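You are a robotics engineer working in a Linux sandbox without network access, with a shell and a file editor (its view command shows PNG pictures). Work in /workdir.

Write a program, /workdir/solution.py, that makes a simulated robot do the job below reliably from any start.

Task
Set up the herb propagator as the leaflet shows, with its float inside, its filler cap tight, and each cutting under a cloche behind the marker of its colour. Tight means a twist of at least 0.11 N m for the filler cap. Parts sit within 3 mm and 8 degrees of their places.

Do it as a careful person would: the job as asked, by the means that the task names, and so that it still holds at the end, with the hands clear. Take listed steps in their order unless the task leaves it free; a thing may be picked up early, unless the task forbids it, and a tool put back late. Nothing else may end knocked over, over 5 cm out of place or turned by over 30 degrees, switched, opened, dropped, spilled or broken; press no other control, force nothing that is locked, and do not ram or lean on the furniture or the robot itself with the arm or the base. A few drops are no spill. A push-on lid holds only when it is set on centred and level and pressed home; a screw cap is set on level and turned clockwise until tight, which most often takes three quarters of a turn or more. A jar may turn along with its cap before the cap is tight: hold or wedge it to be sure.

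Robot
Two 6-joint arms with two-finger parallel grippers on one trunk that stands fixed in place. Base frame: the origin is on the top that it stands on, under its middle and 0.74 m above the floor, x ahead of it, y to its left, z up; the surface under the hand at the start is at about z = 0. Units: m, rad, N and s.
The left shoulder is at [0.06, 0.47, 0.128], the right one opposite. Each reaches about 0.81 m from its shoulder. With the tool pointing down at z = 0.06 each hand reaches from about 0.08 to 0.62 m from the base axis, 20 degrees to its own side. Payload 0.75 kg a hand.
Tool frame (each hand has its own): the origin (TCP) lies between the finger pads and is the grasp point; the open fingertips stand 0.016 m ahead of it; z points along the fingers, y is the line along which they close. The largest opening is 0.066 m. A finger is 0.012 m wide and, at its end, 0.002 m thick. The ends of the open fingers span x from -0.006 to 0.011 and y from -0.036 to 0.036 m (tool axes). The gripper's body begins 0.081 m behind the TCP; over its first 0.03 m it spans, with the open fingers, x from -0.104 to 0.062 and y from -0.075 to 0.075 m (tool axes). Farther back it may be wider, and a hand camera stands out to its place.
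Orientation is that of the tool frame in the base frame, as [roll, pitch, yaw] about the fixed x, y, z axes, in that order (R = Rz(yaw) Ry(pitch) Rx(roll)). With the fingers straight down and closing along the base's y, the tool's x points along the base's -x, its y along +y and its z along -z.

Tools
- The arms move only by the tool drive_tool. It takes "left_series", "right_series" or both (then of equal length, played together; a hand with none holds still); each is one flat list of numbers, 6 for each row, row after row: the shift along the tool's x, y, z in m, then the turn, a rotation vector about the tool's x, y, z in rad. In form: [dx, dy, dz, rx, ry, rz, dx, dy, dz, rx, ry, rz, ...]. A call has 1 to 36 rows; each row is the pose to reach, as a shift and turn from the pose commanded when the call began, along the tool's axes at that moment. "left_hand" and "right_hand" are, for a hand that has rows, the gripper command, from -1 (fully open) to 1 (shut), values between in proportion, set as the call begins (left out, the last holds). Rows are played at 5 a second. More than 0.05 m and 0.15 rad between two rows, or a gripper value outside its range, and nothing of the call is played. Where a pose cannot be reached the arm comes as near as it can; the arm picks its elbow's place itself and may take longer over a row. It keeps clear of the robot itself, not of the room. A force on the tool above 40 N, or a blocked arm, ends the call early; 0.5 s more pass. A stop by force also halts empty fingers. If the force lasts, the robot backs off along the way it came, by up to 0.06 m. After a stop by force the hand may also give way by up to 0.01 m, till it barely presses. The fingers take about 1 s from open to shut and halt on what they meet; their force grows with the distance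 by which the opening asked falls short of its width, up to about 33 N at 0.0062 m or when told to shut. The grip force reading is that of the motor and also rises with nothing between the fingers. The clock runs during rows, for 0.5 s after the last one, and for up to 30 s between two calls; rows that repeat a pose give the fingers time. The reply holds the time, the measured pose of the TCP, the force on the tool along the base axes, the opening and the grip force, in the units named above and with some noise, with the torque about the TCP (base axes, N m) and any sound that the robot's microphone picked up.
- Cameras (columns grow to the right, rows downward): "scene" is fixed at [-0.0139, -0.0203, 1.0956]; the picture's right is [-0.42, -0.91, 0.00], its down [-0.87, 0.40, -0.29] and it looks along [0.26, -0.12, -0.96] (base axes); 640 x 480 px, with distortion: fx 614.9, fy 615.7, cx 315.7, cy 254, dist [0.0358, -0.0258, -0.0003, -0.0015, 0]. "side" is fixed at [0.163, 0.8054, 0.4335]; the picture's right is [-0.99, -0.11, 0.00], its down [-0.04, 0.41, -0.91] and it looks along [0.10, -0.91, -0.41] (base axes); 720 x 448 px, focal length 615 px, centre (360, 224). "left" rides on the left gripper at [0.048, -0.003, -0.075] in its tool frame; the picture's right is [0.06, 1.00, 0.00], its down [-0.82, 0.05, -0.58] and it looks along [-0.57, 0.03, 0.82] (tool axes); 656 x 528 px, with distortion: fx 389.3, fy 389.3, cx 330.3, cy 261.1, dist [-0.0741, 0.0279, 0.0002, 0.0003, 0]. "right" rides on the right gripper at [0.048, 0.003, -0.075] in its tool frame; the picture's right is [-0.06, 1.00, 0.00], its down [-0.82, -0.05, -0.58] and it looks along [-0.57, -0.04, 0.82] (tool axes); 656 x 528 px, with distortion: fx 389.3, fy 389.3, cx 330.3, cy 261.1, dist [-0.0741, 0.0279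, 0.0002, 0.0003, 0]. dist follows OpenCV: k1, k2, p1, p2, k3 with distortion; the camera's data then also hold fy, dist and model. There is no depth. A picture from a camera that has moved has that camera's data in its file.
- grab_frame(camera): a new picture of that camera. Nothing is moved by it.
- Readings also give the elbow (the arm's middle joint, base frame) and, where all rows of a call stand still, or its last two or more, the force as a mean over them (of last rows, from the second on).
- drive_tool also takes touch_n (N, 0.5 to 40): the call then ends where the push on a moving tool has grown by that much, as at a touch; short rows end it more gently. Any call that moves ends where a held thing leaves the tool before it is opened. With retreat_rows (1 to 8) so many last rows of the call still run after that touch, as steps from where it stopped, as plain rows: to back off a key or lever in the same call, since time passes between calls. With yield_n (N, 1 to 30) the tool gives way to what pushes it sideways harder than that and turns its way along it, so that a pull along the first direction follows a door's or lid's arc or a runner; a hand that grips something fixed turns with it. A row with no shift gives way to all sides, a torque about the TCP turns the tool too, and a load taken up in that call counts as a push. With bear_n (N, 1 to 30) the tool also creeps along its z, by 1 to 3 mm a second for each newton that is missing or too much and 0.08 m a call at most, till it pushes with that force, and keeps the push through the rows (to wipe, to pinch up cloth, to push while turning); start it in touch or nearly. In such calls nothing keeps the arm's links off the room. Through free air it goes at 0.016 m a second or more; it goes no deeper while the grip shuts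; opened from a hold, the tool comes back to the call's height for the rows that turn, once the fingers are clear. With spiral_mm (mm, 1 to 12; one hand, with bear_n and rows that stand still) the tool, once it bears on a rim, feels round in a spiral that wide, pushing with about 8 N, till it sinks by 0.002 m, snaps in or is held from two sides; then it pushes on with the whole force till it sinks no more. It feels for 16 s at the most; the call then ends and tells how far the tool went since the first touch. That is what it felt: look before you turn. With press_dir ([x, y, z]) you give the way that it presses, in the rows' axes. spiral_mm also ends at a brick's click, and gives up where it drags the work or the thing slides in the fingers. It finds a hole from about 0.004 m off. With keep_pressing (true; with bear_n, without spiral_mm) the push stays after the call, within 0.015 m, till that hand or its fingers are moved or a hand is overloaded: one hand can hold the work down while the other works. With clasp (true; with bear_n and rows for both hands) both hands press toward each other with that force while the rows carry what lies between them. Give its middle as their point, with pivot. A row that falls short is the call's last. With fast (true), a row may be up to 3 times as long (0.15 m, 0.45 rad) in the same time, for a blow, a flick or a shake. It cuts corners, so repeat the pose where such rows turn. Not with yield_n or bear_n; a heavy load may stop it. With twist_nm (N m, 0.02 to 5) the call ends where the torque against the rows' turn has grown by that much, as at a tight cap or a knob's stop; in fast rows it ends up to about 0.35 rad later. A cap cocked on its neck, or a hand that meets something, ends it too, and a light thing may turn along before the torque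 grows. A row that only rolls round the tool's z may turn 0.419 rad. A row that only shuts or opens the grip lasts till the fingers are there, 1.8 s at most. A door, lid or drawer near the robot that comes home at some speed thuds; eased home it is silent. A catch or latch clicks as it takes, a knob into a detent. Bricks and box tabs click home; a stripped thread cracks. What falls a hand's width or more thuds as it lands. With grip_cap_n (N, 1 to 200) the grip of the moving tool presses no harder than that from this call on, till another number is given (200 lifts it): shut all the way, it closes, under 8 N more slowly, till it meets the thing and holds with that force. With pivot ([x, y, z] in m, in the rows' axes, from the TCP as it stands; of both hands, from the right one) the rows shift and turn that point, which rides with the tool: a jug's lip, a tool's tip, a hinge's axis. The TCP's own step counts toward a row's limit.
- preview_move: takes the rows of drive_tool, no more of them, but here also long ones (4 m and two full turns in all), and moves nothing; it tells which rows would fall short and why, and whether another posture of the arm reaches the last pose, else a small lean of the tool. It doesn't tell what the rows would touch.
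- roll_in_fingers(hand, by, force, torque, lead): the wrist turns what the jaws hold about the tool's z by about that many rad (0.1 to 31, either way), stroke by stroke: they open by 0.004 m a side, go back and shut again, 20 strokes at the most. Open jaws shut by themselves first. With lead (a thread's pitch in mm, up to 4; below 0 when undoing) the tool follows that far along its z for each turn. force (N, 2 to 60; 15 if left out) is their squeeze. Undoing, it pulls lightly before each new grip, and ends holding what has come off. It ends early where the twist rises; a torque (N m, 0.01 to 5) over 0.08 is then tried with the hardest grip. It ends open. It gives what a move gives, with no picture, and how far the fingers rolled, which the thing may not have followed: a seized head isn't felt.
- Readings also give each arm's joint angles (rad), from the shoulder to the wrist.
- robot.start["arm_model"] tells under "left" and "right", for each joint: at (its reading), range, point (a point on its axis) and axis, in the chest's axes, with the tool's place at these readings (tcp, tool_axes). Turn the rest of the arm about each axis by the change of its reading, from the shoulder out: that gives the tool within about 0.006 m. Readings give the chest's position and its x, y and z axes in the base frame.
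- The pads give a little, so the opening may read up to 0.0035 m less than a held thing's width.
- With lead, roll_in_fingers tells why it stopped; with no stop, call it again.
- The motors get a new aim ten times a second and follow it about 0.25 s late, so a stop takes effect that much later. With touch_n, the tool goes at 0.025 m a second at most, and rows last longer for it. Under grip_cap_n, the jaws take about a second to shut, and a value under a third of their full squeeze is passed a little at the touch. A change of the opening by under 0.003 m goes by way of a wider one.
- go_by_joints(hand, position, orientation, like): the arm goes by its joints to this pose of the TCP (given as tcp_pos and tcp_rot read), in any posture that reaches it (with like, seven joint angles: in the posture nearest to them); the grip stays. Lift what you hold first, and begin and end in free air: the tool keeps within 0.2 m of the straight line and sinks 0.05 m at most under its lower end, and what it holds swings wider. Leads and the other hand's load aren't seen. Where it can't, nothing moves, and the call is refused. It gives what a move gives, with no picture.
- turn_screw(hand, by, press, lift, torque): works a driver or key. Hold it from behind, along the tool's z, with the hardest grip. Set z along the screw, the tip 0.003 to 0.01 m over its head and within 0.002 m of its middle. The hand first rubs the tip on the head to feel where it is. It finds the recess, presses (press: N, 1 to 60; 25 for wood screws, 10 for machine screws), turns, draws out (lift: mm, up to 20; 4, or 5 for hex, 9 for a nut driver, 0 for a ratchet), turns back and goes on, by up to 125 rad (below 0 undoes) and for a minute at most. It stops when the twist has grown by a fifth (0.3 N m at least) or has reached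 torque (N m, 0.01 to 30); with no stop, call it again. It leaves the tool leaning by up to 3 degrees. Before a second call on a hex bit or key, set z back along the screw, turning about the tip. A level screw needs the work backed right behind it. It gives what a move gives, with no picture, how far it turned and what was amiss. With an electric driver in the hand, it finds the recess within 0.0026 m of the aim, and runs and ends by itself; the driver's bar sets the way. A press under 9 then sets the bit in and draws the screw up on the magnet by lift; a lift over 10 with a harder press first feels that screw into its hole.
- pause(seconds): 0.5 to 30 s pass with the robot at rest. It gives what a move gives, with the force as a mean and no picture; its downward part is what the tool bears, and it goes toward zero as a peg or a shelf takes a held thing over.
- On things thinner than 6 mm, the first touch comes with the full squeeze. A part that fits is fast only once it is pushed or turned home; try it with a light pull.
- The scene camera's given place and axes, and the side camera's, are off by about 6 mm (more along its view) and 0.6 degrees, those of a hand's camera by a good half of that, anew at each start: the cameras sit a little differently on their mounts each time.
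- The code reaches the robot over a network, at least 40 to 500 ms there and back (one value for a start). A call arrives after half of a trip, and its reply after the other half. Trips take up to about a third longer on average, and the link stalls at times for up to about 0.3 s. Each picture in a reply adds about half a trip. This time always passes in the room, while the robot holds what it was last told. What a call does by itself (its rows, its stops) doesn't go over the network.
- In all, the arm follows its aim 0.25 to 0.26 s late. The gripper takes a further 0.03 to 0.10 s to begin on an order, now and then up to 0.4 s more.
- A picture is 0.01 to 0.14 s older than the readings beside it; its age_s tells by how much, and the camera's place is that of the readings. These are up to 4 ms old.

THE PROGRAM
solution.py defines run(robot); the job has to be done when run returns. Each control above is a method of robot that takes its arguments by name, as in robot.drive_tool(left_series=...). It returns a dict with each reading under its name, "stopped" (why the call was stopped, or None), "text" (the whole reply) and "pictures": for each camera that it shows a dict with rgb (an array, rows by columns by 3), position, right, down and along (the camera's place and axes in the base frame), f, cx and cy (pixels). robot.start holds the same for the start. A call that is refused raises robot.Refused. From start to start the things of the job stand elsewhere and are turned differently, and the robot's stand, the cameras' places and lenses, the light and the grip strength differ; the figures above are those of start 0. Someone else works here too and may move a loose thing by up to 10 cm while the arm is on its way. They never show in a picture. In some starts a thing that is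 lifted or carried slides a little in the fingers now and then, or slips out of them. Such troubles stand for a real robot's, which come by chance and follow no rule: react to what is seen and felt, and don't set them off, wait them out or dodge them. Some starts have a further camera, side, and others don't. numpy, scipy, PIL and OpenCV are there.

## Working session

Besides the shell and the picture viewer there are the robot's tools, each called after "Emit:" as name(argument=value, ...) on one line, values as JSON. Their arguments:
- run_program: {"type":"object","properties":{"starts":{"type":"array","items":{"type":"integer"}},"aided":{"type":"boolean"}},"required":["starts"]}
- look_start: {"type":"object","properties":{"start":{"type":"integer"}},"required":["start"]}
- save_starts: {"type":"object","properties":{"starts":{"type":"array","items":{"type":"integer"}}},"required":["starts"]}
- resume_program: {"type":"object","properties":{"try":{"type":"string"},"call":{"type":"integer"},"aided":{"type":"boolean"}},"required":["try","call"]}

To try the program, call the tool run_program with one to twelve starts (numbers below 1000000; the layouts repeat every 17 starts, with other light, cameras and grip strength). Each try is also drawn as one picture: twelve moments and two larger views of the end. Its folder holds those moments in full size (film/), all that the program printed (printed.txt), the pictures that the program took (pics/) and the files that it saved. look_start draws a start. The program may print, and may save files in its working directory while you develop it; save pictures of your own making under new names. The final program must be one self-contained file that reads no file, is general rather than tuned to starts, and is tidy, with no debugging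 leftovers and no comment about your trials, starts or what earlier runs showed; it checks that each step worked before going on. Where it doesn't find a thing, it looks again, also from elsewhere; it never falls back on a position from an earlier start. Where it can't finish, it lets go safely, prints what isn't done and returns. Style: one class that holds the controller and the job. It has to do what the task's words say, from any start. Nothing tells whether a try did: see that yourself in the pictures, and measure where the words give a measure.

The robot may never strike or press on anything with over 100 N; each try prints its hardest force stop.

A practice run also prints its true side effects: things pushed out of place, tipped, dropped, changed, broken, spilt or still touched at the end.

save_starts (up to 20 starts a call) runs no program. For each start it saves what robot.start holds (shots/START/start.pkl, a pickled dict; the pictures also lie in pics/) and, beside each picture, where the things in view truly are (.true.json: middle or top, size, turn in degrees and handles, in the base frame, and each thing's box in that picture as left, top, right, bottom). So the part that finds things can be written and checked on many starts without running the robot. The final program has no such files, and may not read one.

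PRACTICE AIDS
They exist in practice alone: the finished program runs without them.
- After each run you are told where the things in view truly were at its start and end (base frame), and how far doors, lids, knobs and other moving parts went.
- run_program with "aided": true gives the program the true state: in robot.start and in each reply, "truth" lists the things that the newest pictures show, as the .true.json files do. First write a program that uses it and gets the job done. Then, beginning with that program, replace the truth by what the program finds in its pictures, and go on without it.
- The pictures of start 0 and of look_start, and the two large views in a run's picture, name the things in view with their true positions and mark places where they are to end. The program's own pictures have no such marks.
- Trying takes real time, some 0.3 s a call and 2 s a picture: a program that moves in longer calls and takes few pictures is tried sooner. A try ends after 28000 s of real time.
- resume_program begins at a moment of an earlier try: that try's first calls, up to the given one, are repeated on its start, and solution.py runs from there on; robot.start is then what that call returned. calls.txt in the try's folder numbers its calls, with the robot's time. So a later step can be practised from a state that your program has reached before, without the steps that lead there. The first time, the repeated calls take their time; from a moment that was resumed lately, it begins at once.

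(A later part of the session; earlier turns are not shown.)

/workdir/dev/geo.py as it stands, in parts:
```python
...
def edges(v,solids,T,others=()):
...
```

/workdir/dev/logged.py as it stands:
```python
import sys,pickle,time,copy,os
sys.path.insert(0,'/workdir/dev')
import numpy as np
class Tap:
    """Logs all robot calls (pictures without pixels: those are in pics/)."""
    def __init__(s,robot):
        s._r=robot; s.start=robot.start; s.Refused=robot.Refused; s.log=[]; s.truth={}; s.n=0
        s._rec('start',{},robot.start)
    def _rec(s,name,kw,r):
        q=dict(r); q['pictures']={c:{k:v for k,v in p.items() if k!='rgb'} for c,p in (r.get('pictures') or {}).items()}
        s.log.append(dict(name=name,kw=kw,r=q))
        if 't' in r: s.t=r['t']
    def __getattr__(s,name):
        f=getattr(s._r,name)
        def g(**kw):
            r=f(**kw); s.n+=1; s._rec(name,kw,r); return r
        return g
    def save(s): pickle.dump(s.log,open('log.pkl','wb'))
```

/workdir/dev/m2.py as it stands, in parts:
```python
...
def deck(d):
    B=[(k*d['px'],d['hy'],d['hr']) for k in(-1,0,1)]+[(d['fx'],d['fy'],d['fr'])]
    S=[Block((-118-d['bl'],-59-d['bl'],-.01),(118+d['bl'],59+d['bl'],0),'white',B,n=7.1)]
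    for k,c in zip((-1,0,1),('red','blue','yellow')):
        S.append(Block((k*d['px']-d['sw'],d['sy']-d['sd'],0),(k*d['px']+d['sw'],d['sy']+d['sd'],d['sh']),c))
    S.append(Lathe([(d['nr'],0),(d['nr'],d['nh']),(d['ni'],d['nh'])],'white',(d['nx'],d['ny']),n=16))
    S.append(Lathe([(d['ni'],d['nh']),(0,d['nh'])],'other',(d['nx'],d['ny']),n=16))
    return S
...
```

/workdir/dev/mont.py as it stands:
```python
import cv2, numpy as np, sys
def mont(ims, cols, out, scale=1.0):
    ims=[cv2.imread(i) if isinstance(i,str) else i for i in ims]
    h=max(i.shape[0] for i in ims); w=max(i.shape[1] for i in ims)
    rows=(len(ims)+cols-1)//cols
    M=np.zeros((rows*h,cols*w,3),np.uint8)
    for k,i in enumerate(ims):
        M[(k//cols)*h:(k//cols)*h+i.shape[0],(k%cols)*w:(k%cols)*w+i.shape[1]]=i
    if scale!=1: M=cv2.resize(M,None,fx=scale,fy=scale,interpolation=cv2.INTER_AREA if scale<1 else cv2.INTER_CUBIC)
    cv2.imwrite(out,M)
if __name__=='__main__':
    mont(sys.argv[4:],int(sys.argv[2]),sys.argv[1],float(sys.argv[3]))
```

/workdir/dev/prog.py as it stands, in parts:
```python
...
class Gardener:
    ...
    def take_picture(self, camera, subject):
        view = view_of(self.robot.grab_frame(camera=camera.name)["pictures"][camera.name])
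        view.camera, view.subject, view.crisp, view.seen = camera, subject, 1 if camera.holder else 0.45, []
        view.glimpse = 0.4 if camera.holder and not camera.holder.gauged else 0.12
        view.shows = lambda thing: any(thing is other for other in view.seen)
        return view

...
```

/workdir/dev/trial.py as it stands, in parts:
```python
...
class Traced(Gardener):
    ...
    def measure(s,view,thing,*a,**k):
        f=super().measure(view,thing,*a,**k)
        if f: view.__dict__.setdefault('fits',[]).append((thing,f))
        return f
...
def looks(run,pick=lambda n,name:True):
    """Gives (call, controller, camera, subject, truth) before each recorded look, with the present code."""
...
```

```bash
cd /workdir && cat src/g_plan.py src/h_job.py
```

```text
    # ------------------------------------------------------------ planning

    def seats(self, thing):
        """What a part is to sit on, and its poses there, each with a cost."""
        if thing.kind == "float":
            return self.trough, [(shift(*np.r_[WELL, 5.5] * MM), 0)]
        if thing.kind == "deck":
            return self.trough, [(shift(z=DECK_TOP), 0)]
        if thing.kind == "cap":
            return self.deck, [(shift(*np.multiply(NECK, MM), height), 0) for height in (CAP_LOOSE, CAP_TIGHT)]
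        if thing.kind == "marker":
            seat = shift(STATIONS[thing.colour] * MM, MARKER_ROW * MM)
            return self.deck, [(seat, 0), (seat @ turn("z", np.pi), 8)]
        taken = [other.pose[0, 3] for other in self.all_of(thing.kind) if other.installed and other is not thing]
        free = [x * MM for colour, x in STATIONS.items()
                if thing.colour in (None, colour) and all(abs(x * MM - other) > 0.03 for other in taken)]
        depth = {"pot": 36.3, "cutting": 14, "cloche": 0}[thing.kind]
        return self.deck, [(shift(x, POT_ROW * MM, -depth * MM), 0) for x in free]

    def stances(self, thing, pose, rise):
        """The cheapest stance for each arm and kind of hold in which a thing at a pose is held and lifted."""
        built = [other for other in self.things if other.installed and other is not thing]
        loose = self.obstacles(self.arms[0], [thing, *built, *self.arms])
        firm = np.vstack([carry(pose, thing.shape.skin)] + [carry(self.where(one), one.shape.skin) for one in built])
        local, obstacles = carry(invert(pose), firm), []
        for grip_ in thing.grips:
            away = norm(local - np.array(grip_.at) * MM, axis=1)
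            touchable = (away < grip_.width / 2 + 0.012) | ((away < 0.06) & (local[:, 2] < grip_.floor * MM))
            obstacles.append(np.vstack([loose, firm[~touchable]]))
        floor, options = carry(pose, thing.shape.skin)[:, 2].min(), []
        for hold, arm in itertools.product(holds_of(thing, pose), self.arms):
            tool = pose @ hold.pose
            postures = [self.joints_for(arm, tool)]
            least, slope = 0.02 if hold.grace else 0.06, abs(tool[2, 1])
            lowest = carry(tool, FINGER[0].hull)[:, 2].min() - slope * (hold.grip.width + FINGER_PLAY) / 2
            if joint_room(postures[0]) < least or lowest < floor:
                continue
            postures += [self.joints_for(arm, tool @ shift(z=-LOOK_BACK)), self.joints_for(arm, shift(z=rise) @ tool)]
            room = min(map(joint_room, postures))
            if room >= least:
                failures = sum(kinship(tool, old) for old in self.failed_stances)
                cost = (hold.cost / 2 + 0.8 * angle_between(tool[:3, 2], -Z) ** 2 + ramp(room, 0.35, 0.06)
                        + slope ** 2 + 0.03 * abs(postures[0][5]) + 1.5 * failures)
                options.append(Record(cost=cost, arm=arm, hold=hold, pose=pose, postures=postures))
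        best = {}
        for option in sorted(options, key=cost_of):
            key = option.arm.name, *option.hold.key
            if key in best and best[key].cost <= option.cost:
                continue
            gap = min(self.clearance(option.arm, joints, option.hold.grip.width + FINGER_PLAY, obstacles[key[1]])
                      for joints in option.postures[:2])
            option.cost += 2.5 * ramp(gap, 0.02, MM) ** 2
            if gap > (-3 * MM if option.hold.grace else MM):
                best[key] = min(option, best.get(key, option), key=cost_of)
        return best

    @staticmethod
    def carries(thing, picks, places, support=None, extra=0.0):
        """The ways to take a thing in one of some stances and to put it down in one of the others."""
        for key in picks.keys() & places.keys():
            pick, place = picks[key], places[key]
            if place.hold.grip.final or not support:
                yield Record(cost=pick.cost + place.cost + extra, thing=thing, arm=pick.arm, hold=pick.hold,
                             support=support, goal=place.pose @ turn("z", place.hold.bearing - pick.hold.bearing))

    def picks(self, thing):
        if thing.hold:
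            key = thing.holder.name, thing.hold.key[0], "held", 0
            return {key: Record(cost=0.0, arm=thing.holder, hold=Record(bearing=0.0))}
        return self.stances(thing, self.where(thing), self.lift_of(thing))

    def free_spots(self, thing):
        """Open places on the bare table, the handiest first."""
        others = self.obstacles(self.arms[0], [thing, *self.arms])
        spots = np.array(list(itertools.product(np.arange(0.08, 0.58, 0.02), np.arange(-0.56, 0.57, 0.02))))
        room = cKDTree(others[others[:, 2] < 0.15, :2]).query(spots)[0]
        usable = (room > thing.shape.radius + 0.02) & (cKDTree(self.boards[:, :2]).query(spots)[0] > 0.055)
        reach, away = norm(np.abs(spots) - shoulder(1)[:2], axis=1), norm(spots - self.middle(thing)[:2], axis=1)
        merit = 6 * np.minimum(room, 0.13) - 2 * np.abs(reach - 0.35) - 0.5 * away
        while usable.any():
            spot = spots[np.argmax(np.where(usable, merit, -np.inf))]
            usable &= norm(spots - spot, axis=1) > 0.12
            yield spot

    def plan(self, things):
        """The best next carry for one of the things: into its seat or, failing that, to where it can be regripped."""
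        plans, known, ends = [], {}, []
        for thing in things:
            support, seats = self.seats(thing)
            if thing.name not in known:
                known[thing.name] = [(self.stances(thing, self.where(support) @ seat, thing.halts[0] + HOVER), cost)
                                     for seat, cost in seats[:1 if thing.round else 2]]
            picks = self.picks(thing)
            ends.append((thing, picks))
            for places, cost in known[thing.name]:
                plans += self.carries(thing, picks, places, support, cost + (thing.misses if thing.hold else 0))
        for thing, picks in ends:
            for spot in itertools.islice(self.free_spots(thing), 8):
                if min(map(cost_of, plans), default=np.inf) < min(map(cost_of, picks.values()), default=np.inf) + 4:
                    break
                for rest in (rest for rest in thing.rests if rest.steady):
                    for yaw in rest.yaws[::2]:
                        pose = shift(*spot, -rest.height) @ turn("z", yaw * DEG) @ rest.pose
                        midway = self.stances(thing, pose, 0.03)
                        onward = [carry_.cost for places, cost in known[thing.name]
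                                  for carry_ in self.carries(thing, midway, places, support, cost)]
                        if onward:
                            plans += self.carries(thing, picks, midway, extra=min(onward) + 1.5)
        if not plans:
            raise RuntimeError(f"no hand can bring the {things[0].name} to its place")
        return min(plans, key=cost_of)

    @staticmethod
    def lift_of(thing):
        return max(0.03, thing.halts[0] + 5 * MM if thing.holder else 0)


    # ------------------------------------------------------------ handling

    def advance(self, arm, goal):
        """Feels its way to a pose in short steps; gives the distance that is left where it is held up."""
        way = goal[:3, 3] - self.where(arm)[:3, 3]
        left, way, stalls = norm(way), unit(way), 0
        while left > 0.7 * MM and stalls < 2:
            stride = min(left, 4.5 * MM)
            self.step(arm, shift(*way * (stride - left)) @ goal)
            gain = left - way @ (goal[:3, 3] - self.where(arm)[:3, 3])
            left, stalls = left - gain, stalls + 1 if gain < 0.3 * stride else 0
            if arm.force[2] > FIRM_TOUCH:
                break
        return left

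    @contextlib.contextmanager
    def trying(self, tool):
        """Notes the stance if the work in it fails, so that the next plan prefers another."""
        self.failed_stances.append(tool)
        yield
        self.failed_stances.pop()

    def close_in(self, arm, thing, hold):
        """Brings the open fingers round a thing, checking on the way that it is still there."""
        def before(distance):
            return self.where(thing) @ hold.pose @ shift(z=-distance)

        self.park(self.other(arm))
        planned = self.middle(thing)
        self.travel(arm, self.joints_for(arm, before(LOOK_BACK)), hold.grip.width + FINGER_PLAY)
        self.ensure_reach(arm, before(-2 * MM), shift(z=0.03) @ before(0))
        for _ in range(2):
            self.look(arm.camera, thing)
            if not thing.confirmed or norm(self.middle(thing) - planned) > 8 * MM:
                raise RuntimeError(f"the {thing.name} isn't where it was")
            arm.engaged = True
            self.settle(arm, before(0.024), MM)
        if self.advance(arm, before(0)) > 3 * MM:
            thing.confirmed = False
            raise RuntimeError(f"the fingers met something on their way to the {thing.name}")

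    def fetch(self, arm, thing, hold):
        self.close_in(arm, thing, hold)
        self.set_fingers(arm, 0, grip_cap_n=SQUEEZE.get(thing.kind, 18))
        arm.grasp = arm.opening
        if not -4 * MM < arm.grasp - hold.grip.width < 3 * MM:
            self.set_fingers(arm, max(hold.grip.width, arm.grasp) + FINGER_PLAY)
            thing.confirmed = False
            raise RuntimeError(f"the fingers closed to {arm.grasp / MM:.1f} mm on the {thing.name}")
        lift, held = self.lift_of(thing), invert(self.where(arm)) @ self.where(thing)
        pinch = carry(held @ hold.pose, (FINGERTIP - hold.grip.bite) * MM * Z)
        squared = from_twist(np.r_[pinch * (1, 0, 1), np.cross(held[:3, :3] @ hold.pose[:3, 1], Y)])
        self.assume(thing, arm, squared @ shift(*-pinch) @ held, MM, 0.025)
        arm.load, thing.hold, thing.carried, thing.misses = thing, hold, True, 0
        self.step(arm, shift(z=lift) @ self.where(arm))
        arm.engaged = False
        self.watch_load(arm)

    def watch_load(self, arm):
        """Measures how the load sits in the fingers; if it has swung there, the carry needs a new plan."""
        thing, axis = arm.load, arm.load.pose[:3, 2]
        thing.misses = 0 if self.look(arm.camera, thing).shows(thing) else thing.misses + 1
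        if angle_between(axis, thing.pose[:3, 2]) > 12 * DEG:
            raise RuntimeError(f"the {thing.name} has swung in the fingers")

    def deliver(self, arm, support, goal):
        """Lowers the load to a pose, which goes with its support's, and lets go of it if it has got there."""
        thing, seat = arm.load, invert(self.where(support)) @ goal

        def above(height):
            return shift(z=height) @ self.where(support) @ seat @ invert(thing.pose)

        def centre(height, tolerance):
            self.watch_load(arm)
            if support and not support.confirmed:
                raise RuntimeError(f"the {support.name} isn't where it was")
            arm.engaged = True
            self.settle(arm, above(height), tolerance)

        self.park(self.other(arm))
        self.travel(arm, self.joints_for(arm, above(thing.halts[0] + HOVER)))
        self.ensure_reach(arm, above(-2 * MM))
        for _ in range(2):
            centre(thing.halts[0], 0.8 * MM)
        for halt in thing.halts[1:]:
            if support and self.advance(arm, above(halt + MM)) < 2 * MM:
                centre(halt, 0.5 * MM)
        left = self.advance(arm, above(-1.5 * MM))
        if thing.kind != "cutting":
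            self.loosen(thing, 0.5 * MM, min(0.05, MM / thing.shape.radius))
            self.look(arm.camera, thing)
        if support and (left > thing.drop + 2 * MM or angle_between(self.where(thing)[:3, 2], Z) > 7 * DEG):
            self.loosen(thing, 2 * MM, 0.05)
            raise RuntimeError(f"the {thing.name} doesn't go into its place")
        self.hand_over(thing, support)
        self.loosen(thing, 1.5 * MM, min(0.05, 2 * MM / thing.shape.radius))
        self.let_go(arm)

    def let_go(self, arm):
        arm.load.hold = arm.load = None
        self.set_fingers(arm, arm.opening + FINGER_PLAY)
        self.back_off(arm)

    def back_off(self, arm):
        """Draws the hand straight back, or its load up. What it has touched may have shifted the deck a little."""
        arm.engaged = False
        self.loosen(self.deck, [0.4 * MM, 0.4 * MM, 0], [0, 0, 0.004])
        way = (arm.load.halts[0] + HOVER) * Z if arm.load else -LOOK_BACK * self.where(arm)[:3, 2]
        for share in (1, 0.5):
            tool = shift(*share * way) @ self.where(arm)
            if joint_room(self.joints_for(arm, tool)) > 0:
                self.step(arm, tool)
                break

    def misfit(self, thing):
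        """How far a part is from its seat, as a share of what is allowed."""
        support, seats = self.seats(thing)
        pose, shares = self.relative(support, thing)[0], []
        for seat, _ in seats:
            off = carry(pose, thing.shape.middle) - carry(seat, thing.shape.middle)
            off[2] -= np.clip(off[2], -2.5 * MM, MM)
            turned = angle_between(pose[:3, 2], Z) if thing.round else norm(between(seat, pose)[3:])
            shares.append(max(norm(off) / (3 * MM), turned / (8 * DEG)))
        return min(shares)

    def verify(self, thing, arm, allowed=1.0):
        """Measures a part in its seat, from further sides while there is doubt."""
        thing.installed = False
        sightings = self.look(arm.camera, thing).shows(thing)
        for _ in range(3):
            if sightings >= 2 and not allowed - 0.3 < self.misfit(thing) < allowed + 1:
                break
            view = self.inspect(self.middle(thing), 0.13 + thing.shape.radius, [arm], thing, 35 * DEG)
            sightings += view.shows(thing)
        if not sightings:
            self.lose(thing)
            raise RuntimeError(f"the {thing.name} doesn't show in its place")
        if self.misfit(thing) > allowed:
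            raise RuntimeError(f"the {thing.name} doesn't sit right")
        thing.installed = True

    def lose(self, thing):
        self.hand_over(thing, None)
        thing.found = thing.confirmed = thing.installed = False

    def note_fall(self, thing):
        """A part that slipped out over its seat is looked for there first."""
        support, seats = self.seats(thing)
        fallen = self.relative(support, thing)[0]
        self.lose(thing)
        for seat, _ in seats[::-1]:
            if norm((fallen - seat)[:2, 3]) < 0.015:
                self.assume(thing, support, seat, 3 * MM, min(0.1, 3 * MM / thing.shape.radius))
                thing.found = True

    def clear_hands(self):
        """After a mishap: sees what is still held and draws the hands away."""
        self.relax()
        for arm in self.arms:
            if self.has_dropped(arm):
                self.note_fall(arm.load)
                arm.load.hold = arm.load = None
            if arm.engaged:
                self.back_off(arm)

    # ------------------------------------------------------------ the job

    def nearest_arm(self, point):
        arm = min(self.arms, key=lambda arm: norm(point - shoulder(arm.side)))
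        self.park(self.other(arm))
        return arm

    def survey(self, needed):
        """Looks about until the needed things, and all that are in doubt, have been seen twice alike."""
        lost = [self.middle(thing)[:2] for thing in needed if not thing.found and self.prepared]
        places, tries = [*lost, None, *lost, *SEARCH_SPOTS, None], []
        while True:
            doubtful = [thing for thing in self.things if thing.found and not thing.confirmed
                        and thing.kind != "leaflet" and tries.count(id(thing)) < 12]
            if doubtful:
                thing = min(doubtful, key=lambda thing: (thing is not self.trough, -self.middle(thing)[1]))
                tries.append(id(thing))
                point = self.middle(thing)
                self.inspect(point, 0.2 + thing.shape.radius, [self.nearest_arm(point)], thing)
                if tries.count(id(thing)) % 4 == 0 and not thing.confirmed and not thing.installed:
                    self.lose(thing)
            elif all(thing.found for thing in needed) or not places:
                return
            elif (place := places.pop(0)) is None:
                self.park(*self.arms)
                self.look(self.scene)
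            else:
                self.inspect(np.r_[place, 0.02], 0.34, [self.nearest_arm(np.r_[place, 0])])

    def study(self, arm, thing, count):
        """Looks at a large part from several sides, which pins down both the part and the arm's errors."""
        self.park(self.other(arm))
        if not arm.gauged:
            self.covariance[arm.slot, arm.slot] += np.diag(JOINT_DOUBT ** 2) / 4
        for number in range(count):
            self.inspect(self.middle(thing), 0.26, [arm], thing, (15 + number % 2 * 15) * DEG)
        arm.gauged = True

    def note_board(self, board):
        """Finds a board from the parts that stand as they were packed, and enters its holders as obstacles."""
        packed, seen = np.transpose([(complex(x, y) * MM, complex(*self.where(thing)[:2, 3]))
                                     for kind, x, y in board.packed for thing in self.all_of(kind)])
        guesses = []
        for i, j in itertools.combinations(range(len(seen)), 2):
            yaw = np.angle(seen[j] - seen[i]) - np.angle(packed[j] - packed[i])
            origins = seen - packed * np.exp(1j * yaw)
            votes = ramp(np.abs(origins - origins[i]), 0.025, 0).sum()
            guesses.append((votes, shift(origins[i].real, origins[i].imag) @ turn("z", yaw)))
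        pose = max(guesses, key=first_of)[1]
        self.fixtures.append((board.holders, pose))
        self.boards = np.vstack([self.boards, carry(pose, board.ground.skin)])
        return pose

    def prepare(self):
        self.survey(self.things)
        for thing in (self.trough, self.deck):
            if not thing.found:
                raise RuntimeError(f"the {thing.name} isn't to be seen")
        arm = self.nearest_arm(self.middle(self.deck))
        self.study(arm, self.deck, 3)
        self.study(arm, self.trough, 2)
        if not self.trough.confirmed or self.trough.well_votes < WELL_VOTES / 2:
            raise RuntimeError("the trough's well doesn't show")
        self.tray, _ = map(self.note_board, BOARDS)
        self.prepared = self.trough.installed = True

    def face_markers(self):
        """A marker's outline doesn't tell its front, so it is taken to face as it was packed or set in."""
        for marker in self.all_of("marker"):
            stand = self.where(self.deck) if marker.carried else self.tray
            if not marker.holder and marker.pose[:3, 1] @ stand[:3, 1] < -0.5:
                self.assume(marker, None, marker.pose @ turn("z", np.pi), 2 * MM, 0.03)

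    def install(self, waiting):
        """Carries one of the waiting parts to its place, or to where it can be gripped better."""
        waiting = [thing for thing in waiting if thing.hold] or waiting
        self.survey([self.trough, self.deck, *waiting])
        if not any(thing.found for thing in waiting):
            raise RuntimeError(f"the {waiting[0].name} isn't to be seen")
        self.face_markers()
        plan = self.plan([thing for thing in waiting if thing.found])
        arm, thing = plan.arm, plan.thing
        if not arm.gauged:
            self.study(arm, self.deck, 4)
        if not thing.hold:
            with self.trying(self.where(thing) @ plan.hold.pose):
                self.fetch(arm, thing, plan.hold)
        with self.trying(plan.goal @ invert(thing.pose)):
            self.deliver(arm, plan.support, plan.goal)
        if not plan.support:
            thing.confirmed = False
            return
        thing.placings += 1
        self.verify(thing, arm, min(1.0, 0.5 + 0.1 * thing.placings) if thing.kind == "cloche" else 1.0)
        if thing is self.deck:
            self.hand_over(self.deck, None)
            self.hand_over(self.trough, self.deck)

    def roll_range(self, arm):
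        """How far the last joint lets the hand roll freely round the cap, against and with the clock."""
        obstacles, ends = self.obstacles(arm, [self.cap, self.deck]), []
        for notch in np.outer([0.2, -0.2], arm.side * ROLL):
            joints = arm.joints
            for _ in range(8):
                further = joints + notch
                if joint_room(further) > 0.05 and self.clearance(arm, further, arm.opening, obstacles) > 0.01:
                    joints = further
            ends.append(joints[5])
        return ends

    def screw(self, arm, hold, angle):
        """Turns the cap stroke by stroke, centring the hand each time; tells whether the twist stopped it twice."""
        cap, goal, stops = self.cap, self.cap_turned + angle, 0
        start, end = self.roll_range(arm)[::1 if angle > 0 else -1]
        for _ in range(20):
            self.drive(arm, [arm.command + (start - arm.command[5]) * ROLL])
            self.look(arm.camera, cap)
            tool = self.where(cap) @ hold.pose
            self.settle(arm, tool @ turn("z", between(tool, self.where(arm))[5]))
            self.set_fingers(arm, 0, grip_cap_n=26)
            before = arm.joints
            sunk = shift(z=arm.side * (end - start) * CAP_LEAD) @ self.where(arm)
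            stroke = self.joints_for(arm, sunk) - before + (end - start) * ROLL
            reason = self.play(arm, [arm.command + stroke], twist_nm=CAP_TWIST if angle > 0 else 2 * CAP_TWIST)
            turned = arm.side * (before[5] - arm.joints[5])
            self.set_fingers(arm, hold.grip.width + FINGER_PLAY)
            self.cap_turned += turned
            cap.pose[2, 3] = np.clip(cap.pose[2, 3] - turned * CAP_LEAD, CAP_TIGHT, CAP_LOOSE)
            self.loosen(cap, [0, 0, MM], 0.01)
            self.loosen(self.deck, [MM, MM, 0], [0, 0, 0.01])
            if reason and "torque" not in reason:
                raise RuntimeError(f"the stroke on the cap was cut short ({reason.split(';')[0]})")
            stops = stops + 1 if reason else 0
            if stops == 2 or (goal - self.cap_turned) * angle <= 0:
                break
        return stops == 2

    def tighten(self):
        """Screws the cap down till the twist rises. If it doesn't come down, it is undone and set on anew."""
        cap = self.cap
        self.survey([self.deck])
        stances = [stance for stance in self.stances(cap, self.where(cap), 0).values() if stance.hold.key[1] == 0]
        if not stances:
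            raise RuntimeError("no hand can turn the cap")
        stance = min(stances, key=lambda stance: stance.cost - 0.5 * stance.arm.gauged)
        arm = stance.arm
        if not arm.gauged:
            self.study(arm, self.deck, 4)
        with self.trying(self.where(cap) @ stance.hold.pose):
            self.close_in(arm, cap, stance.hold)
            stopped = self.screw(arm, stance.hold, 6 * np.pi)
        self.back_off(arm)
        for _ in range(2):
            self.inspect(self.middle(cap), 0.15, [arm], cap, 45 * DEG)
        if cap.pose[2, 3] > (CAP_LOOSE + CAP_TIGHT) / 2:
            self.close_in(arm, cap, stance.hold)
            self.screw(arm, stance.hold, -self.cap_turned - 1)
            self.cap_turned, cap.installed = 0.0, False
            raise RuntimeError("the cap doesn't come down on its thread")
        if not stopped:
            raise RuntimeError("the cap isn't tight yet")
        self.cap_tight = True

    def check_over(self):
        """Measures once more the parts that later work could have disturbed."""
        for thing in self.all_of("cloche") + self.all_of("marker"):
            arm = self.nearest_arm(self.middle(self.deck))
            self.loosen(thing, [MM, MM, 0.3 * MM], 0.01)
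            view = self.inspect(self.middle(thing), 0.13 + thing.shape.radius, [arm], thing, 30 * DEG)
            if not view.shows(thing) or self.misfit(thing) > 0.8:
                self.verify(thing, arm, 0.9 if thing.kind == "cloche" else 1.0)
        self.checked = True

    def undone(self):
        """What is still to do, in the leaflet's order, as pairs of a description and a step."""
        steps = [] if self.prepared else [("find the parts", self.prepare)]
        for kind in ORDER:
            waiting = [thing for thing in self.all_of(kind) if not thing.installed]
            steps += [(f"put the {thing.name} in", functools.partial(self.install, waiting)) for thing in waiting]
            if kind == "cap" and not self.cap_tight:
                steps.append(("tighten the cap", self.tighten))
        return steps if self.checked else steps + [("check it all over", self.check_over)]

    def stand_down(self, arm):
        """Sets down what the hand still holds on whatever is under it, and takes the hand away."""
        with contextlib.suppress(RuntimeError, self.robot.Refused):
            if arm.load:
                self.advance(arm, shift(z=-self.where(arm)[2, 3]) @ self.where(arm))
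        with contextlib.suppress(RuntimeError, self.robot.Refused):
            if arm.load:
                self.let_go(arm)
            elif arm.engaged:
                self.back_off(arm)
            self.park(arm)

    def work(self):
        for arm in self.arms:
            self.command_anew(arm, arm.home)
        attempts = collections.Counter()
        while (steps := self.undone()) and attempts[len(steps)] < ATTEMPTS:
            attempts[len(steps)] += 1
            try:
                self.clear_hands()
                steps[0][1]()
            except (RuntimeError, self.robot.Refused) as trouble:
                print(f"Setback: {trouble}.")
        for arm in self.arms:
            self.stand_down(arm)
        print(f"Not done: {', '.join(text for text, _ in steps)}." if steps else "The propagator is set up.")


def run(robot):
    Gardener(robot).work()
```

```bash
cd /workdir/dev && cat trial.py && cat ed.py && cat sum.sh tr.sh && cat t_share.py && cat variants.py | head -40 && cat t_scene.py
```

```text
"""Dev harness: traces the program into trace.txt, snapshots its state for resume_program."""
import sys,pickle,time,os,traceback,copy
sys.path.insert(0,'/workdir/dev')
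from tools import *
from logged import Tap
def f3(v,k=1000,n=1): return '['+' '.join(f'{x*k:.{n}f}' for x in np.ravel(v))+']'
class Traced(Gardener):
    dumps={}; out=None; truth=None; stop_after=None; fits=None
    def say(s,*a):
        r=s.robot
        print(f'{r.n:4d} {getattr(r,"t",0):6.1f}',*a,file=Traced.out,flush=True)
    def snapshot(s,tag):
        if isinstance(s.robot,Tap):
            d={k:v for k,v in s.__dict__.items() if k not in('robot','fits')}
            os.makedirs('state',exist_ok=True); pickle.dump(d,open(f'state/{s.robot.n}.pkl','wb'))
        s.say('== SNAP',tag,f'cpu {time.process_time():.0f}')
    def call(s,control,**kw):
        r=super().call(control,**kw); s.last=r
        snd=[l for l in r['text'].split('\n') if 'sound' in l.lower() or 'heard' in l.lower()]
        if r['stopped'] or snd or control not in('drive_tool','go_by_joints'): s.say('  !',control,r['stopped'],snd,r.get('fingers rolled',''))
        return r
    def measure(s,view,thing,*a,**k):
        f=super().measure(view,thing,*a,**k)
        if f: view.__dict__.setdefault('fits',[]).append((thing,f))
        return f
    def look(s,camera,subject=None):
        before=None if subject is None else s.where(subject)
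        ix=lambda n:None if n is None else [n is m for m in s.nodes].index(True)
        K=('pose','offsets','joints','opening','found','confirmed','installed','carried','well_votes','slopes','gauged')
        Traced.dumps[s.robot.n+1]=dict(cam=ix(camera),subject=ix(subject),cov=s.covariance.copy(),fix=[p for _,p in s.fixtures],nodes=[dict({k:copy.copy(getattr(n,k)) for k in K if hasattr(n,k)},holder=ix(n.holder),load=ix(getattr(n,'load',None))) for n in s.nodes])
        v=super().look(camera,subject); s.views=getattr(s,'views',0)+1
        if Traced.fits is not None: Traced.fits.append((s.robot.n,v,subject)); v.picture=overlay(s,v,1)
        tr=s.robot.log[-1]['r'].get('truth'); E=errors(s,tr['things'] if isinstance(tr,dict) else tr) if tr else {}
        txt=''
        for t,f in getattr(v,'fits',[]):
            if t is subject or t is s.deck or t is s.trough or (f.plain and not f.good):
                txt+=f' {t.name}:{f.share:.2f}/s{f.surprise:.0f}/e{f.edges.exposed:.2f}{"" if f.good else "X"}'
        if subject is not None:
            i=[t is subject for t in s.things].index(True); d=s.where(subject)@invert(before)
            txt+=' chg'+f3(carry(d,s.middle(subject))-s.middle(subject))+f' tilt{np.degrees(angle_between(s.where(subject)[:3,2],Z)):.1f}'
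            if i in E: txt+=' ERR'+f3(E[i][0])+f'{E[i][1]:.0f}'
        s.say(f'  look#{s.views}',camera.name,txt); return v
    def step(s,arm,tool,*a,**k):
        try: return super().step(arm,tool,*a,**k)
        finally:
            W=s.where(arm); s.say('    step',arm.name[0],'z%.1f'%(W[2,3]*1e3),'miss',f3(W[:3,3]-tool[:3,3]),'%.1f'%np.degrees(norm(between(W,tool)[3:])),'F',f3(s.last[arm.name+'_force'],1),'w%.1f'%(arm.opening*1e3),'g%.0f'%s.last[arm.name+'_grasp_force'])
    def advance(s,arm,goal,*a,**k):
        r=super().advance(arm,goal,*a,**k); s.say('   advance left %.1f'%(r*1e3)); return r
    def travel(s,arm,*a,**k):
        r=super().travel(arm,*a,**k); s.say('   travel',arm.name[0],f3(s.where(arm)[:3,3],1000,0),'w%.1f'%(arm.opening*1e3)); return r
    def set_fingers(s,arm,opening,**k):
        r=super().set_fingers(arm,opening,**k); s.say('   fingers %.1f -> %.1f'%(opening*1e3,arm.opening*1e3),'g%.0f'%s.last[arm.name+'_grasp_force']); return r
    def plan(s,things):
        p=super().plan(things); s.say(' PLAN',p.thing.name,p.arm.name,getattr(p.hold,'key','HELD'),'%.1f'%p.cost,'seat' if p.support else 'TABLE',f3(s.middle(p.thing),1000,0)); return p
    def survey(s,needed):
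        r=super().survey(needed); M=[t.name for t in s.things if not t.found],[t.name for t in s.things[1:] if t.found and not t.confirmed]
        if any(M): s.say(' SURVEY missing, doubt',*M)
    def verify(s,thing,*a):
        try: return super().verify(thing,*a)
        finally:
            sup=s.seats(thing)[0]; P=s.relative(sup,thing)[0]
            s.say(' VERIFY',thing.name,thing.installed,f3(P[:3,3]),'rot',f3(between(np.eye(4),P)[3:],57.3))
    def clear_hands(s):
        s.snapshot(s.undone()[0][0]); prog.print=lambda *a:(s.say(' TROUBLE',*a),isinstance(s.robot,Tap) and 'Setback' not in a[0] and print(a[0][:50])); return super().clear_hands()
    def undone(s):
        U=super().undone()
        return [] if Traced.stop_after and U and Traced.stop_after in U[0][0] else U
def go_on(g):
    real=g.command_anew; n=[0]
    def skip(*a):
        n[0]+=1
        if n[0]==2: del g.command_anew
    g.command_anew=skip; g.work()
def grade(T):
    """Worst offsets from the truth list."""
    by=lambda n:[x for x in T if NAMES.get(x['name'])==n]; out=[]
    if not by('deck') or not by('trough'): return 'no deck in view'
    def rel(x,ref):
        d=(np.array(x['centre'])-ref['centre'])*1e3; return turn('z',-ref['yaw']*DEG)[:3,:3]@d
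    D,TR=by('deck')[0],by('trough')[0]
    want=[('deck',TR,(0,0,41)),('float',TR,(37.5,-30,15)),('cap',D,(-37.5,-34,13))]
    for c,x in STATIONS.items(): want+=[('pot',D,(x,19,-16)),(c+' cutting',D,(x,19,19)),('cloche',D,(x,19,39)),(c+' marker',D,(x,-40,22))]
    for n,ref,p in want:
        e,tilt=min([(norm(rel(x,ref)-p),x['tilt']) for x in by(n)],default=(999,0))
        if e>2 or tilt>5: out.append(f'{n} {e:.1f}/{tilt}')
    return ', '.join(out) or 'all within 2 mm'
def trial(robot,state=None,todo=None,stop_after=None):
    robot=Tap(robot); Traced.out=open('trace.txt','w'); Traced.stop_after=stop_after
    os.system('cp /workdir/dev/prog.py prog_used.py')
    try:
        if state:
            g=Traced.__new__(Traced); g.__dict__.update(pickle.load(open(state,'rb'))); g.robot=robot; open('resumed','w').write(state); (todo or go_on)(g)
        else:
            g=Traced(robot); g.work()
        if 'truth' in robot.start: print('GRADE',grade(robot.grab_frame(camera='scene')['truth']))
        print('time %.0f calls %d cpu %.0f'%(robot.t,robot.n,time.process_time()))
    finally: robot.save(); pickle.dump(Traced.dumps,open('looks.pkl','wb'))
class Rerun:
    """Gives the logged replies again, whatever is asked."""
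    class Refused(Exception): pass
    def __init__(s,run,until=None):
        s.L=load_log(run); s.start=with_rgb(s.L[0]['r']) if os.path.exists(f'/workdir/runs/{run}/pics/000_scene.png') else None; s.n=0; s.log=s.L[:1]; s.until=until
    def __getattr__(s,name):
        if name=='t': raise AttributeError
        def g(**kw):
            if s.n==s.until or s.n+1>=len(s.L): raise KeyboardInterrupt
            s.n+=1; e=s.L[s.n]; s.log.append(e)
            if e['name']!=name: print('diverged at',s.n); raise KeyboardInterrupt
            if 't' in e['r']: s.t=e['r']['t']
            return with_rgb(e['r'])
        return g
def rerun(run,snap,until,todo=go_on):
    """Replays a try offline from a snapshot; gives the controller at call `until`."""
    if snap is None: snap=max(int(f[:-4]) for f in os.listdir(f'/workdir/runs/{run}/state') if int(f[:-4])<until)
    r=Rerun(run,until); r.n=snap; Traced.out=open('/workdir/tmp/trace.txt','w'); Traced.fits=[]
    g=Traced.__new__(Traced); g.__dict__.update(pickle.load(open(f'/workdir/runs/{run}/state/{snap}.pkl','rb'))); g.robot=r
    try: todo(g)
    except KeyboardInterrupt: pass
    return g

def looks(run,pick=lambda n,name:True):
    """Gives (call, controller, camera, subject, truth) before each recorded look, with the present code."""
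    r=Replay(run); g=Traced(r); D=pickle.load(open(f'/workdir/runs/{run}/looks.pkl','rb')); Traced.out=open('/workdir/tmp/trace.txt','w')
    for n,d in D.items():
        subject=None if d['subject'] is None else g.nodes[d['subject']]
        if n>=len(r.L) or not pick(n,subject.name if subject else ''): continue
        for node,v in zip(g.nodes,d['nodes']):
            node.__dict__.update({k:copy.copy(x) for k,x in v.items() if k!='load'}); node.holder=None if v['holder'] is None else g.nodes[v['holder']]
            if hasattr(node,'offsets'): node.load=None if v['load'] is None else g.nodes[v['load']]
        for t in g.things: t.hold=any(t is a.load for a in g.arms) or None
        if 'gauged' not in d['nodes'][1]:
            for a in g.arms: a.gauged=g.trough.installed
        g.covariance=d['cov'].copy(); g.fixtures=list(zip(FIXTURES+[b.holders for b in BOARDS],d['fix']))
        r.cur=r.L[n]; r.log=[r.L[n]]; r.n=n; T=r.L[n]['r'].get('truth')
        yield n,g,g.nodes[d['cam']],subject,(T['things'] if isinstance(T,dict) else T)
def sub(path,*pairs):
    path='/workdir/src/'+path if '/' not in path else path
    s=open(path).read()
    for a,b in zip(pairs[::2],pairs[1::2]):
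        assert s.count(a)==1,(s.count(a),a)
        s=s.replace(a,b)
    open(path,'w').write(s)
#!/bin/bash
# sum.sh NNN : setbacks of all tries of a run
for d in /workdir/runs/$1_*; do echo "${d##*/}: $(grep TROUBLE $d/trace.txt | sed -E 's/^ *([0-9]+) .*TROUBLE (Setback: )?(the )?/\1 /' | cut -c1-${2:-70} | head -${3:-12} | tr '\n' '|')"; done
#!/bin/bash
# tr.sh run from to
awk -v a=$2 -v b=$3 '$1>=a && $1<=b' /workdir/runs/$1/trace.txt | sed -E 's/^ *([0-9]+) +[0-9.]+ +/\1 /' | cut -c1-${4:-140}
"""t_share.py kind runs... -- first-fit share of the subject in each recorded look, for variants of a paint map."""
from trial import *
import multiprocessing as mp, importlib
kind=sys.argv[1]; runs=[os.path.basename(d) for a in sys.argv[2:] for d in sorted(glob.glob(f'/workdir/runs/{a}*')) if os.path.exists(d+'/looks.pkl')]
from variants import VARIANTS
def one(run):
    R=[[] for _ in VARIANTS]; W=[[] for _ in VARIANTS]
    for n,g,cam,sub,T in looks(run,lambda n,name:name.endswith(kind)):
        if not sub.found or (run=='026_start108' and n>660): continue
        v=g.take_picture(cam,sub); given=sub.pose
        for i,setup in enumerate(VARIANTS):
            setup(); v.maps={}
            sub.pose=given; f=g.measure(v,sub)
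            sub.pose=given@shift(.012,0); w=g.measure(v,sub)
            if f and w: R[i].append(f.share); W[i].append(w.share)
    return run+' '+' | '.join('%.2f %.2f %.2f w%.2f'%(*np.percentile(r,[0,20,50]),max(w)) for r,w in zip(R,W) if r)
with mp.Pool(2) as p:
    for x in p.imap(one,runs): print(x,flush=True)
import prog,numpy as np
from prog import ramp,bleached
base=prog.likeness
def make(fn):
    def like(rgb,paint):
        r,g,b=np.moveaxis(rgb,-1,0); top=np.maximum(np.maximum(r,g),b)+8
        return fn(base(rgb,paint),r,g,b,top) if paint=='orange' else base(rgb,paint)
    def setup(): prog.likeness=like
    return setup
VARIANTS=[make(lambda o,r,g,b,t:o),make(lambda o,r,g,b,t:bleached(o,ramp(r/max(r.max(),220),.9,.96)*ramp((r-b)/t,.12,.22))),make(lambda o,r,g,b,t:bleached(o,ramp(r/max(r.max(),220),.94,.98)*ramp((r-b)/t,.12,.22))),make(lambda o,r,g,b,t:np.maximum(o,.7*ramp(r/max(r.max(),220),.9,.98)*ramp((r-b)/t,.12,.22)))]
from tools import *
ims=[]
for run in SURVEYS:
    n=int(run.split('start')[1]); r=Replay(run); g=Gardener(r); t0=time.time()
    v=g.look(next(r.frames(g))); er=errors(g,truth_of(n))
    bad=[f"{g.things[i].name}:{(e[0]*1000).round().astype(int)},{e[1]:.0f},{'' if g.things[i].round else round(e[2])}" for i,e in er.items() if norm(e[0])>0.03 or abs(e[1])>25 or (g.things[i].kind in('deck','trough') and abs(e[2])>5)]
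    print(n,f'{time.time()-t0:.1f}s','missing',[t.name for t in g.things if not t.found],'BAD',bad)
    ims.append(overlay(g,v,1))
mont(ims[:12],3,'/workdir/tmp/o.png')
```

```bash
cd /workdir/dev && cp -r ../src /workdir/tmp/src_bak_026 && cat tools.py | head -60 && cat > t_deck.py <<'EOF'
"""t_deck.py runs... -- deck share and exposure in recorded looks."""
from trial import *
import multiprocessing as mp
runs=[os.path.basename(d) for a in sys.argv[1:] for d in sorted(glob.glob(f'/workdir/runs/{a}*')) if os.path.exists(d+'/looks.pkl')]
def one(run):
    R=[]
    for n,g,cam,sub,T in looks(run,lambda n,name:n%3==0):
        if not g.deck.found: continue
        v=g.take_picture(cam,sub); f=g.measure(v,g.deck)
        if f: R.append((f.share,f.edges.exposed,f.surprise))
    R=np.array(R)
    return run+' n%d share %.2f %.2f %.2f exp %.2f %.2f surprise %.0f %.0f %.0f'%(len(R),*np.percentile(R[:,0],[0,20,50]),*np.percentile(R[:,1],[50,100]),*np.percentile(R[:,2],[50,90,100]))
with mp.Pool(2) as p:
    for x in p.imap(one,runs): print(x,flush=True)
EOF
time python t_deck.py 026
```

```text
import sys,pickle,json,glob,time,cv2,numpy as np
sys.path.insert(0,'/workdir/dev')
import os,importlib.util
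if os.environ.get('PROG'):
    _s=importlib.util.spec_from_file_location('prog',f"/workdir/runs/{os.environ['PROG']}/prog_used.py"); sys.modules['prog']=importlib.util.module_from_spec(_s); _s.loader.exec_module(sys.modules['prog'])
import prog
from prog import *
from mont import mont
np.set_printoptions(precision=3,suppress=True,linewidth=170)
NAMES={'stoneware trough':'trough','level float':'float','pot deck':'deck','net pot':'pot','basil cutting':'red cutting','sage cutting':'blue cutting','oregano cutting':'yellow cutting',
 'basil marker':'red marker','sage marker':'blue marker','oregano marker':'yellow marker','cloche':'cloche','filler cap':'cap'}
def truth_of(layout):
    out=[]
    for n in (layout%17,layout%17+17):
        for f in glob.glob(f'/workdir/shots/{n}/pics/*.true.json'):
            for x in json.load(open(f))['things']:
                if not any(o['name']==x['name'] and norm(np.subtract(o['centre'],x['centre']))<0.03 for o in out): out.append(x)
    return out
def truth_start(n):
    out=[]
    for f in glob.glob(f'/workdir/shots/{n}/pics/*.true.json'):
        for x in json.load(open(f))['things']:
            if not any(o['name']==x['name'] and norm(np.subtract(o['centre'],x['centre']))<0.03 for o in out): out.append(x)
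    return out
def errors(g,truth):
    res={}
    for i,t in enumerate(g.things):
        if not t.found: continue
        c=[x for x in truth if NAMES.get(x['name'])==t.name]
        if c:
            x=min(c,key=lambda x:norm(g.middle(t)-x['centre'])); P=g.where(t)
            res[i]=(g.middle(t)-x['centre']-(P[:3,2]*.0065 if t.kind=='deck' else 0), np.degrees(angle_between(P[:3,2],Z))-x['tilt'], (np.degrees(np.arctan2(P[1,0],P[0,0]))-x['yaw']+180)%360-180)
    return res
def overlay(g,view,scale=2,rgb=None):
    im=np.ascontiguousarray((view.rgb if rgb is None else rgb)[:,:,::-1].astype(np.uint8)); im=cv2.resize(im,None,fx=scale,fy=scale,interpolation=cv2.INTER_CUBIC)
    for t in g.things:
        if not t.found: continue
        pose=g.relative(view.camera,t)[0]
        if carry(pose,t.shape.middle)[2]<0.02: continue
        e=visible_edges(view,t.shape,pose,g.bodies(view.camera,[t]))
        col=(0,255,0) if any(t is s for s in getattr(view,'seen',[])) else (255,0,255)
        for p in pixels(view,e.spots): cv2.circle(im,tuple(int(round(v)) for v in (p+.5)*scale-.5),1,col,-1)
    return im
def load_log(run):
    run=run if run.startswith('/') else f'/workdir/runs/{run}'
    L=pickle.load(open(run+'/log.pkl','rb'))
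    files=[f for f in sorted(glob.glob(run+'/pics/*.png'),key=lambda f:int(f.split('/')[-1].split('_')[0])) if not f.split('/')[-1].startswith('000_')]
    k=0
    for e in L:
        for c,p in e['r']['pictures'].items():
            if e['name']=='start': p['file']=f'{run}/pics/000_{c}.png'
            else: p['file']=files[k] if k<len(files) else None; k+=1
    return L
def with_rgb(r):
    return {**r,'pictures':{c:{**p,'rgb':cv2.imread(p['file'])[:,:,::-1]} for c,p in r['pictures'].items()}}
class Replay:
    def __init__(s,run): s.L=load_log(run); s.start=with_rgb(s.L[0]['r'])
    def grab_frame(s,camera): return with_rgb(s.cur['r'])
    def frames(s,g):
        for e in s.L[1:]:
026_start103 n29 share 0.23 0.89 0.96 exp 0.33 0.94 surprise 1 2 3
026_start104 n41 share 0.38 0.90 0.96 exp 0.30 0.96 surprise 0 3 8
026_start106 n64 share 0.57 0.75 0.92 exp 0.28 0.97 surprise 1 3 7
026_start108 n28 share 0.68 0.84 0.89 exp 0.40 0.85 surprise 1 2 3
026_start111 n37 share 0.35 0.87 0.95 exp 0.31 1.00 surprise 1 4 6
026_start113 n43 share 0.37 0.90 0.94 exp 0.31 1.00 surprise 1 3 9
026_start116 n39 share 0.49 0.88 0.93 exp 0.31 0.93 surprise 1 3 6
026_start118 n34 share 0.74 0.89 0.97 exp 0.29 0.82 surprise 1 4 7
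real	0m36.075s
user	0m44.445s
sys	0m2.966s
```

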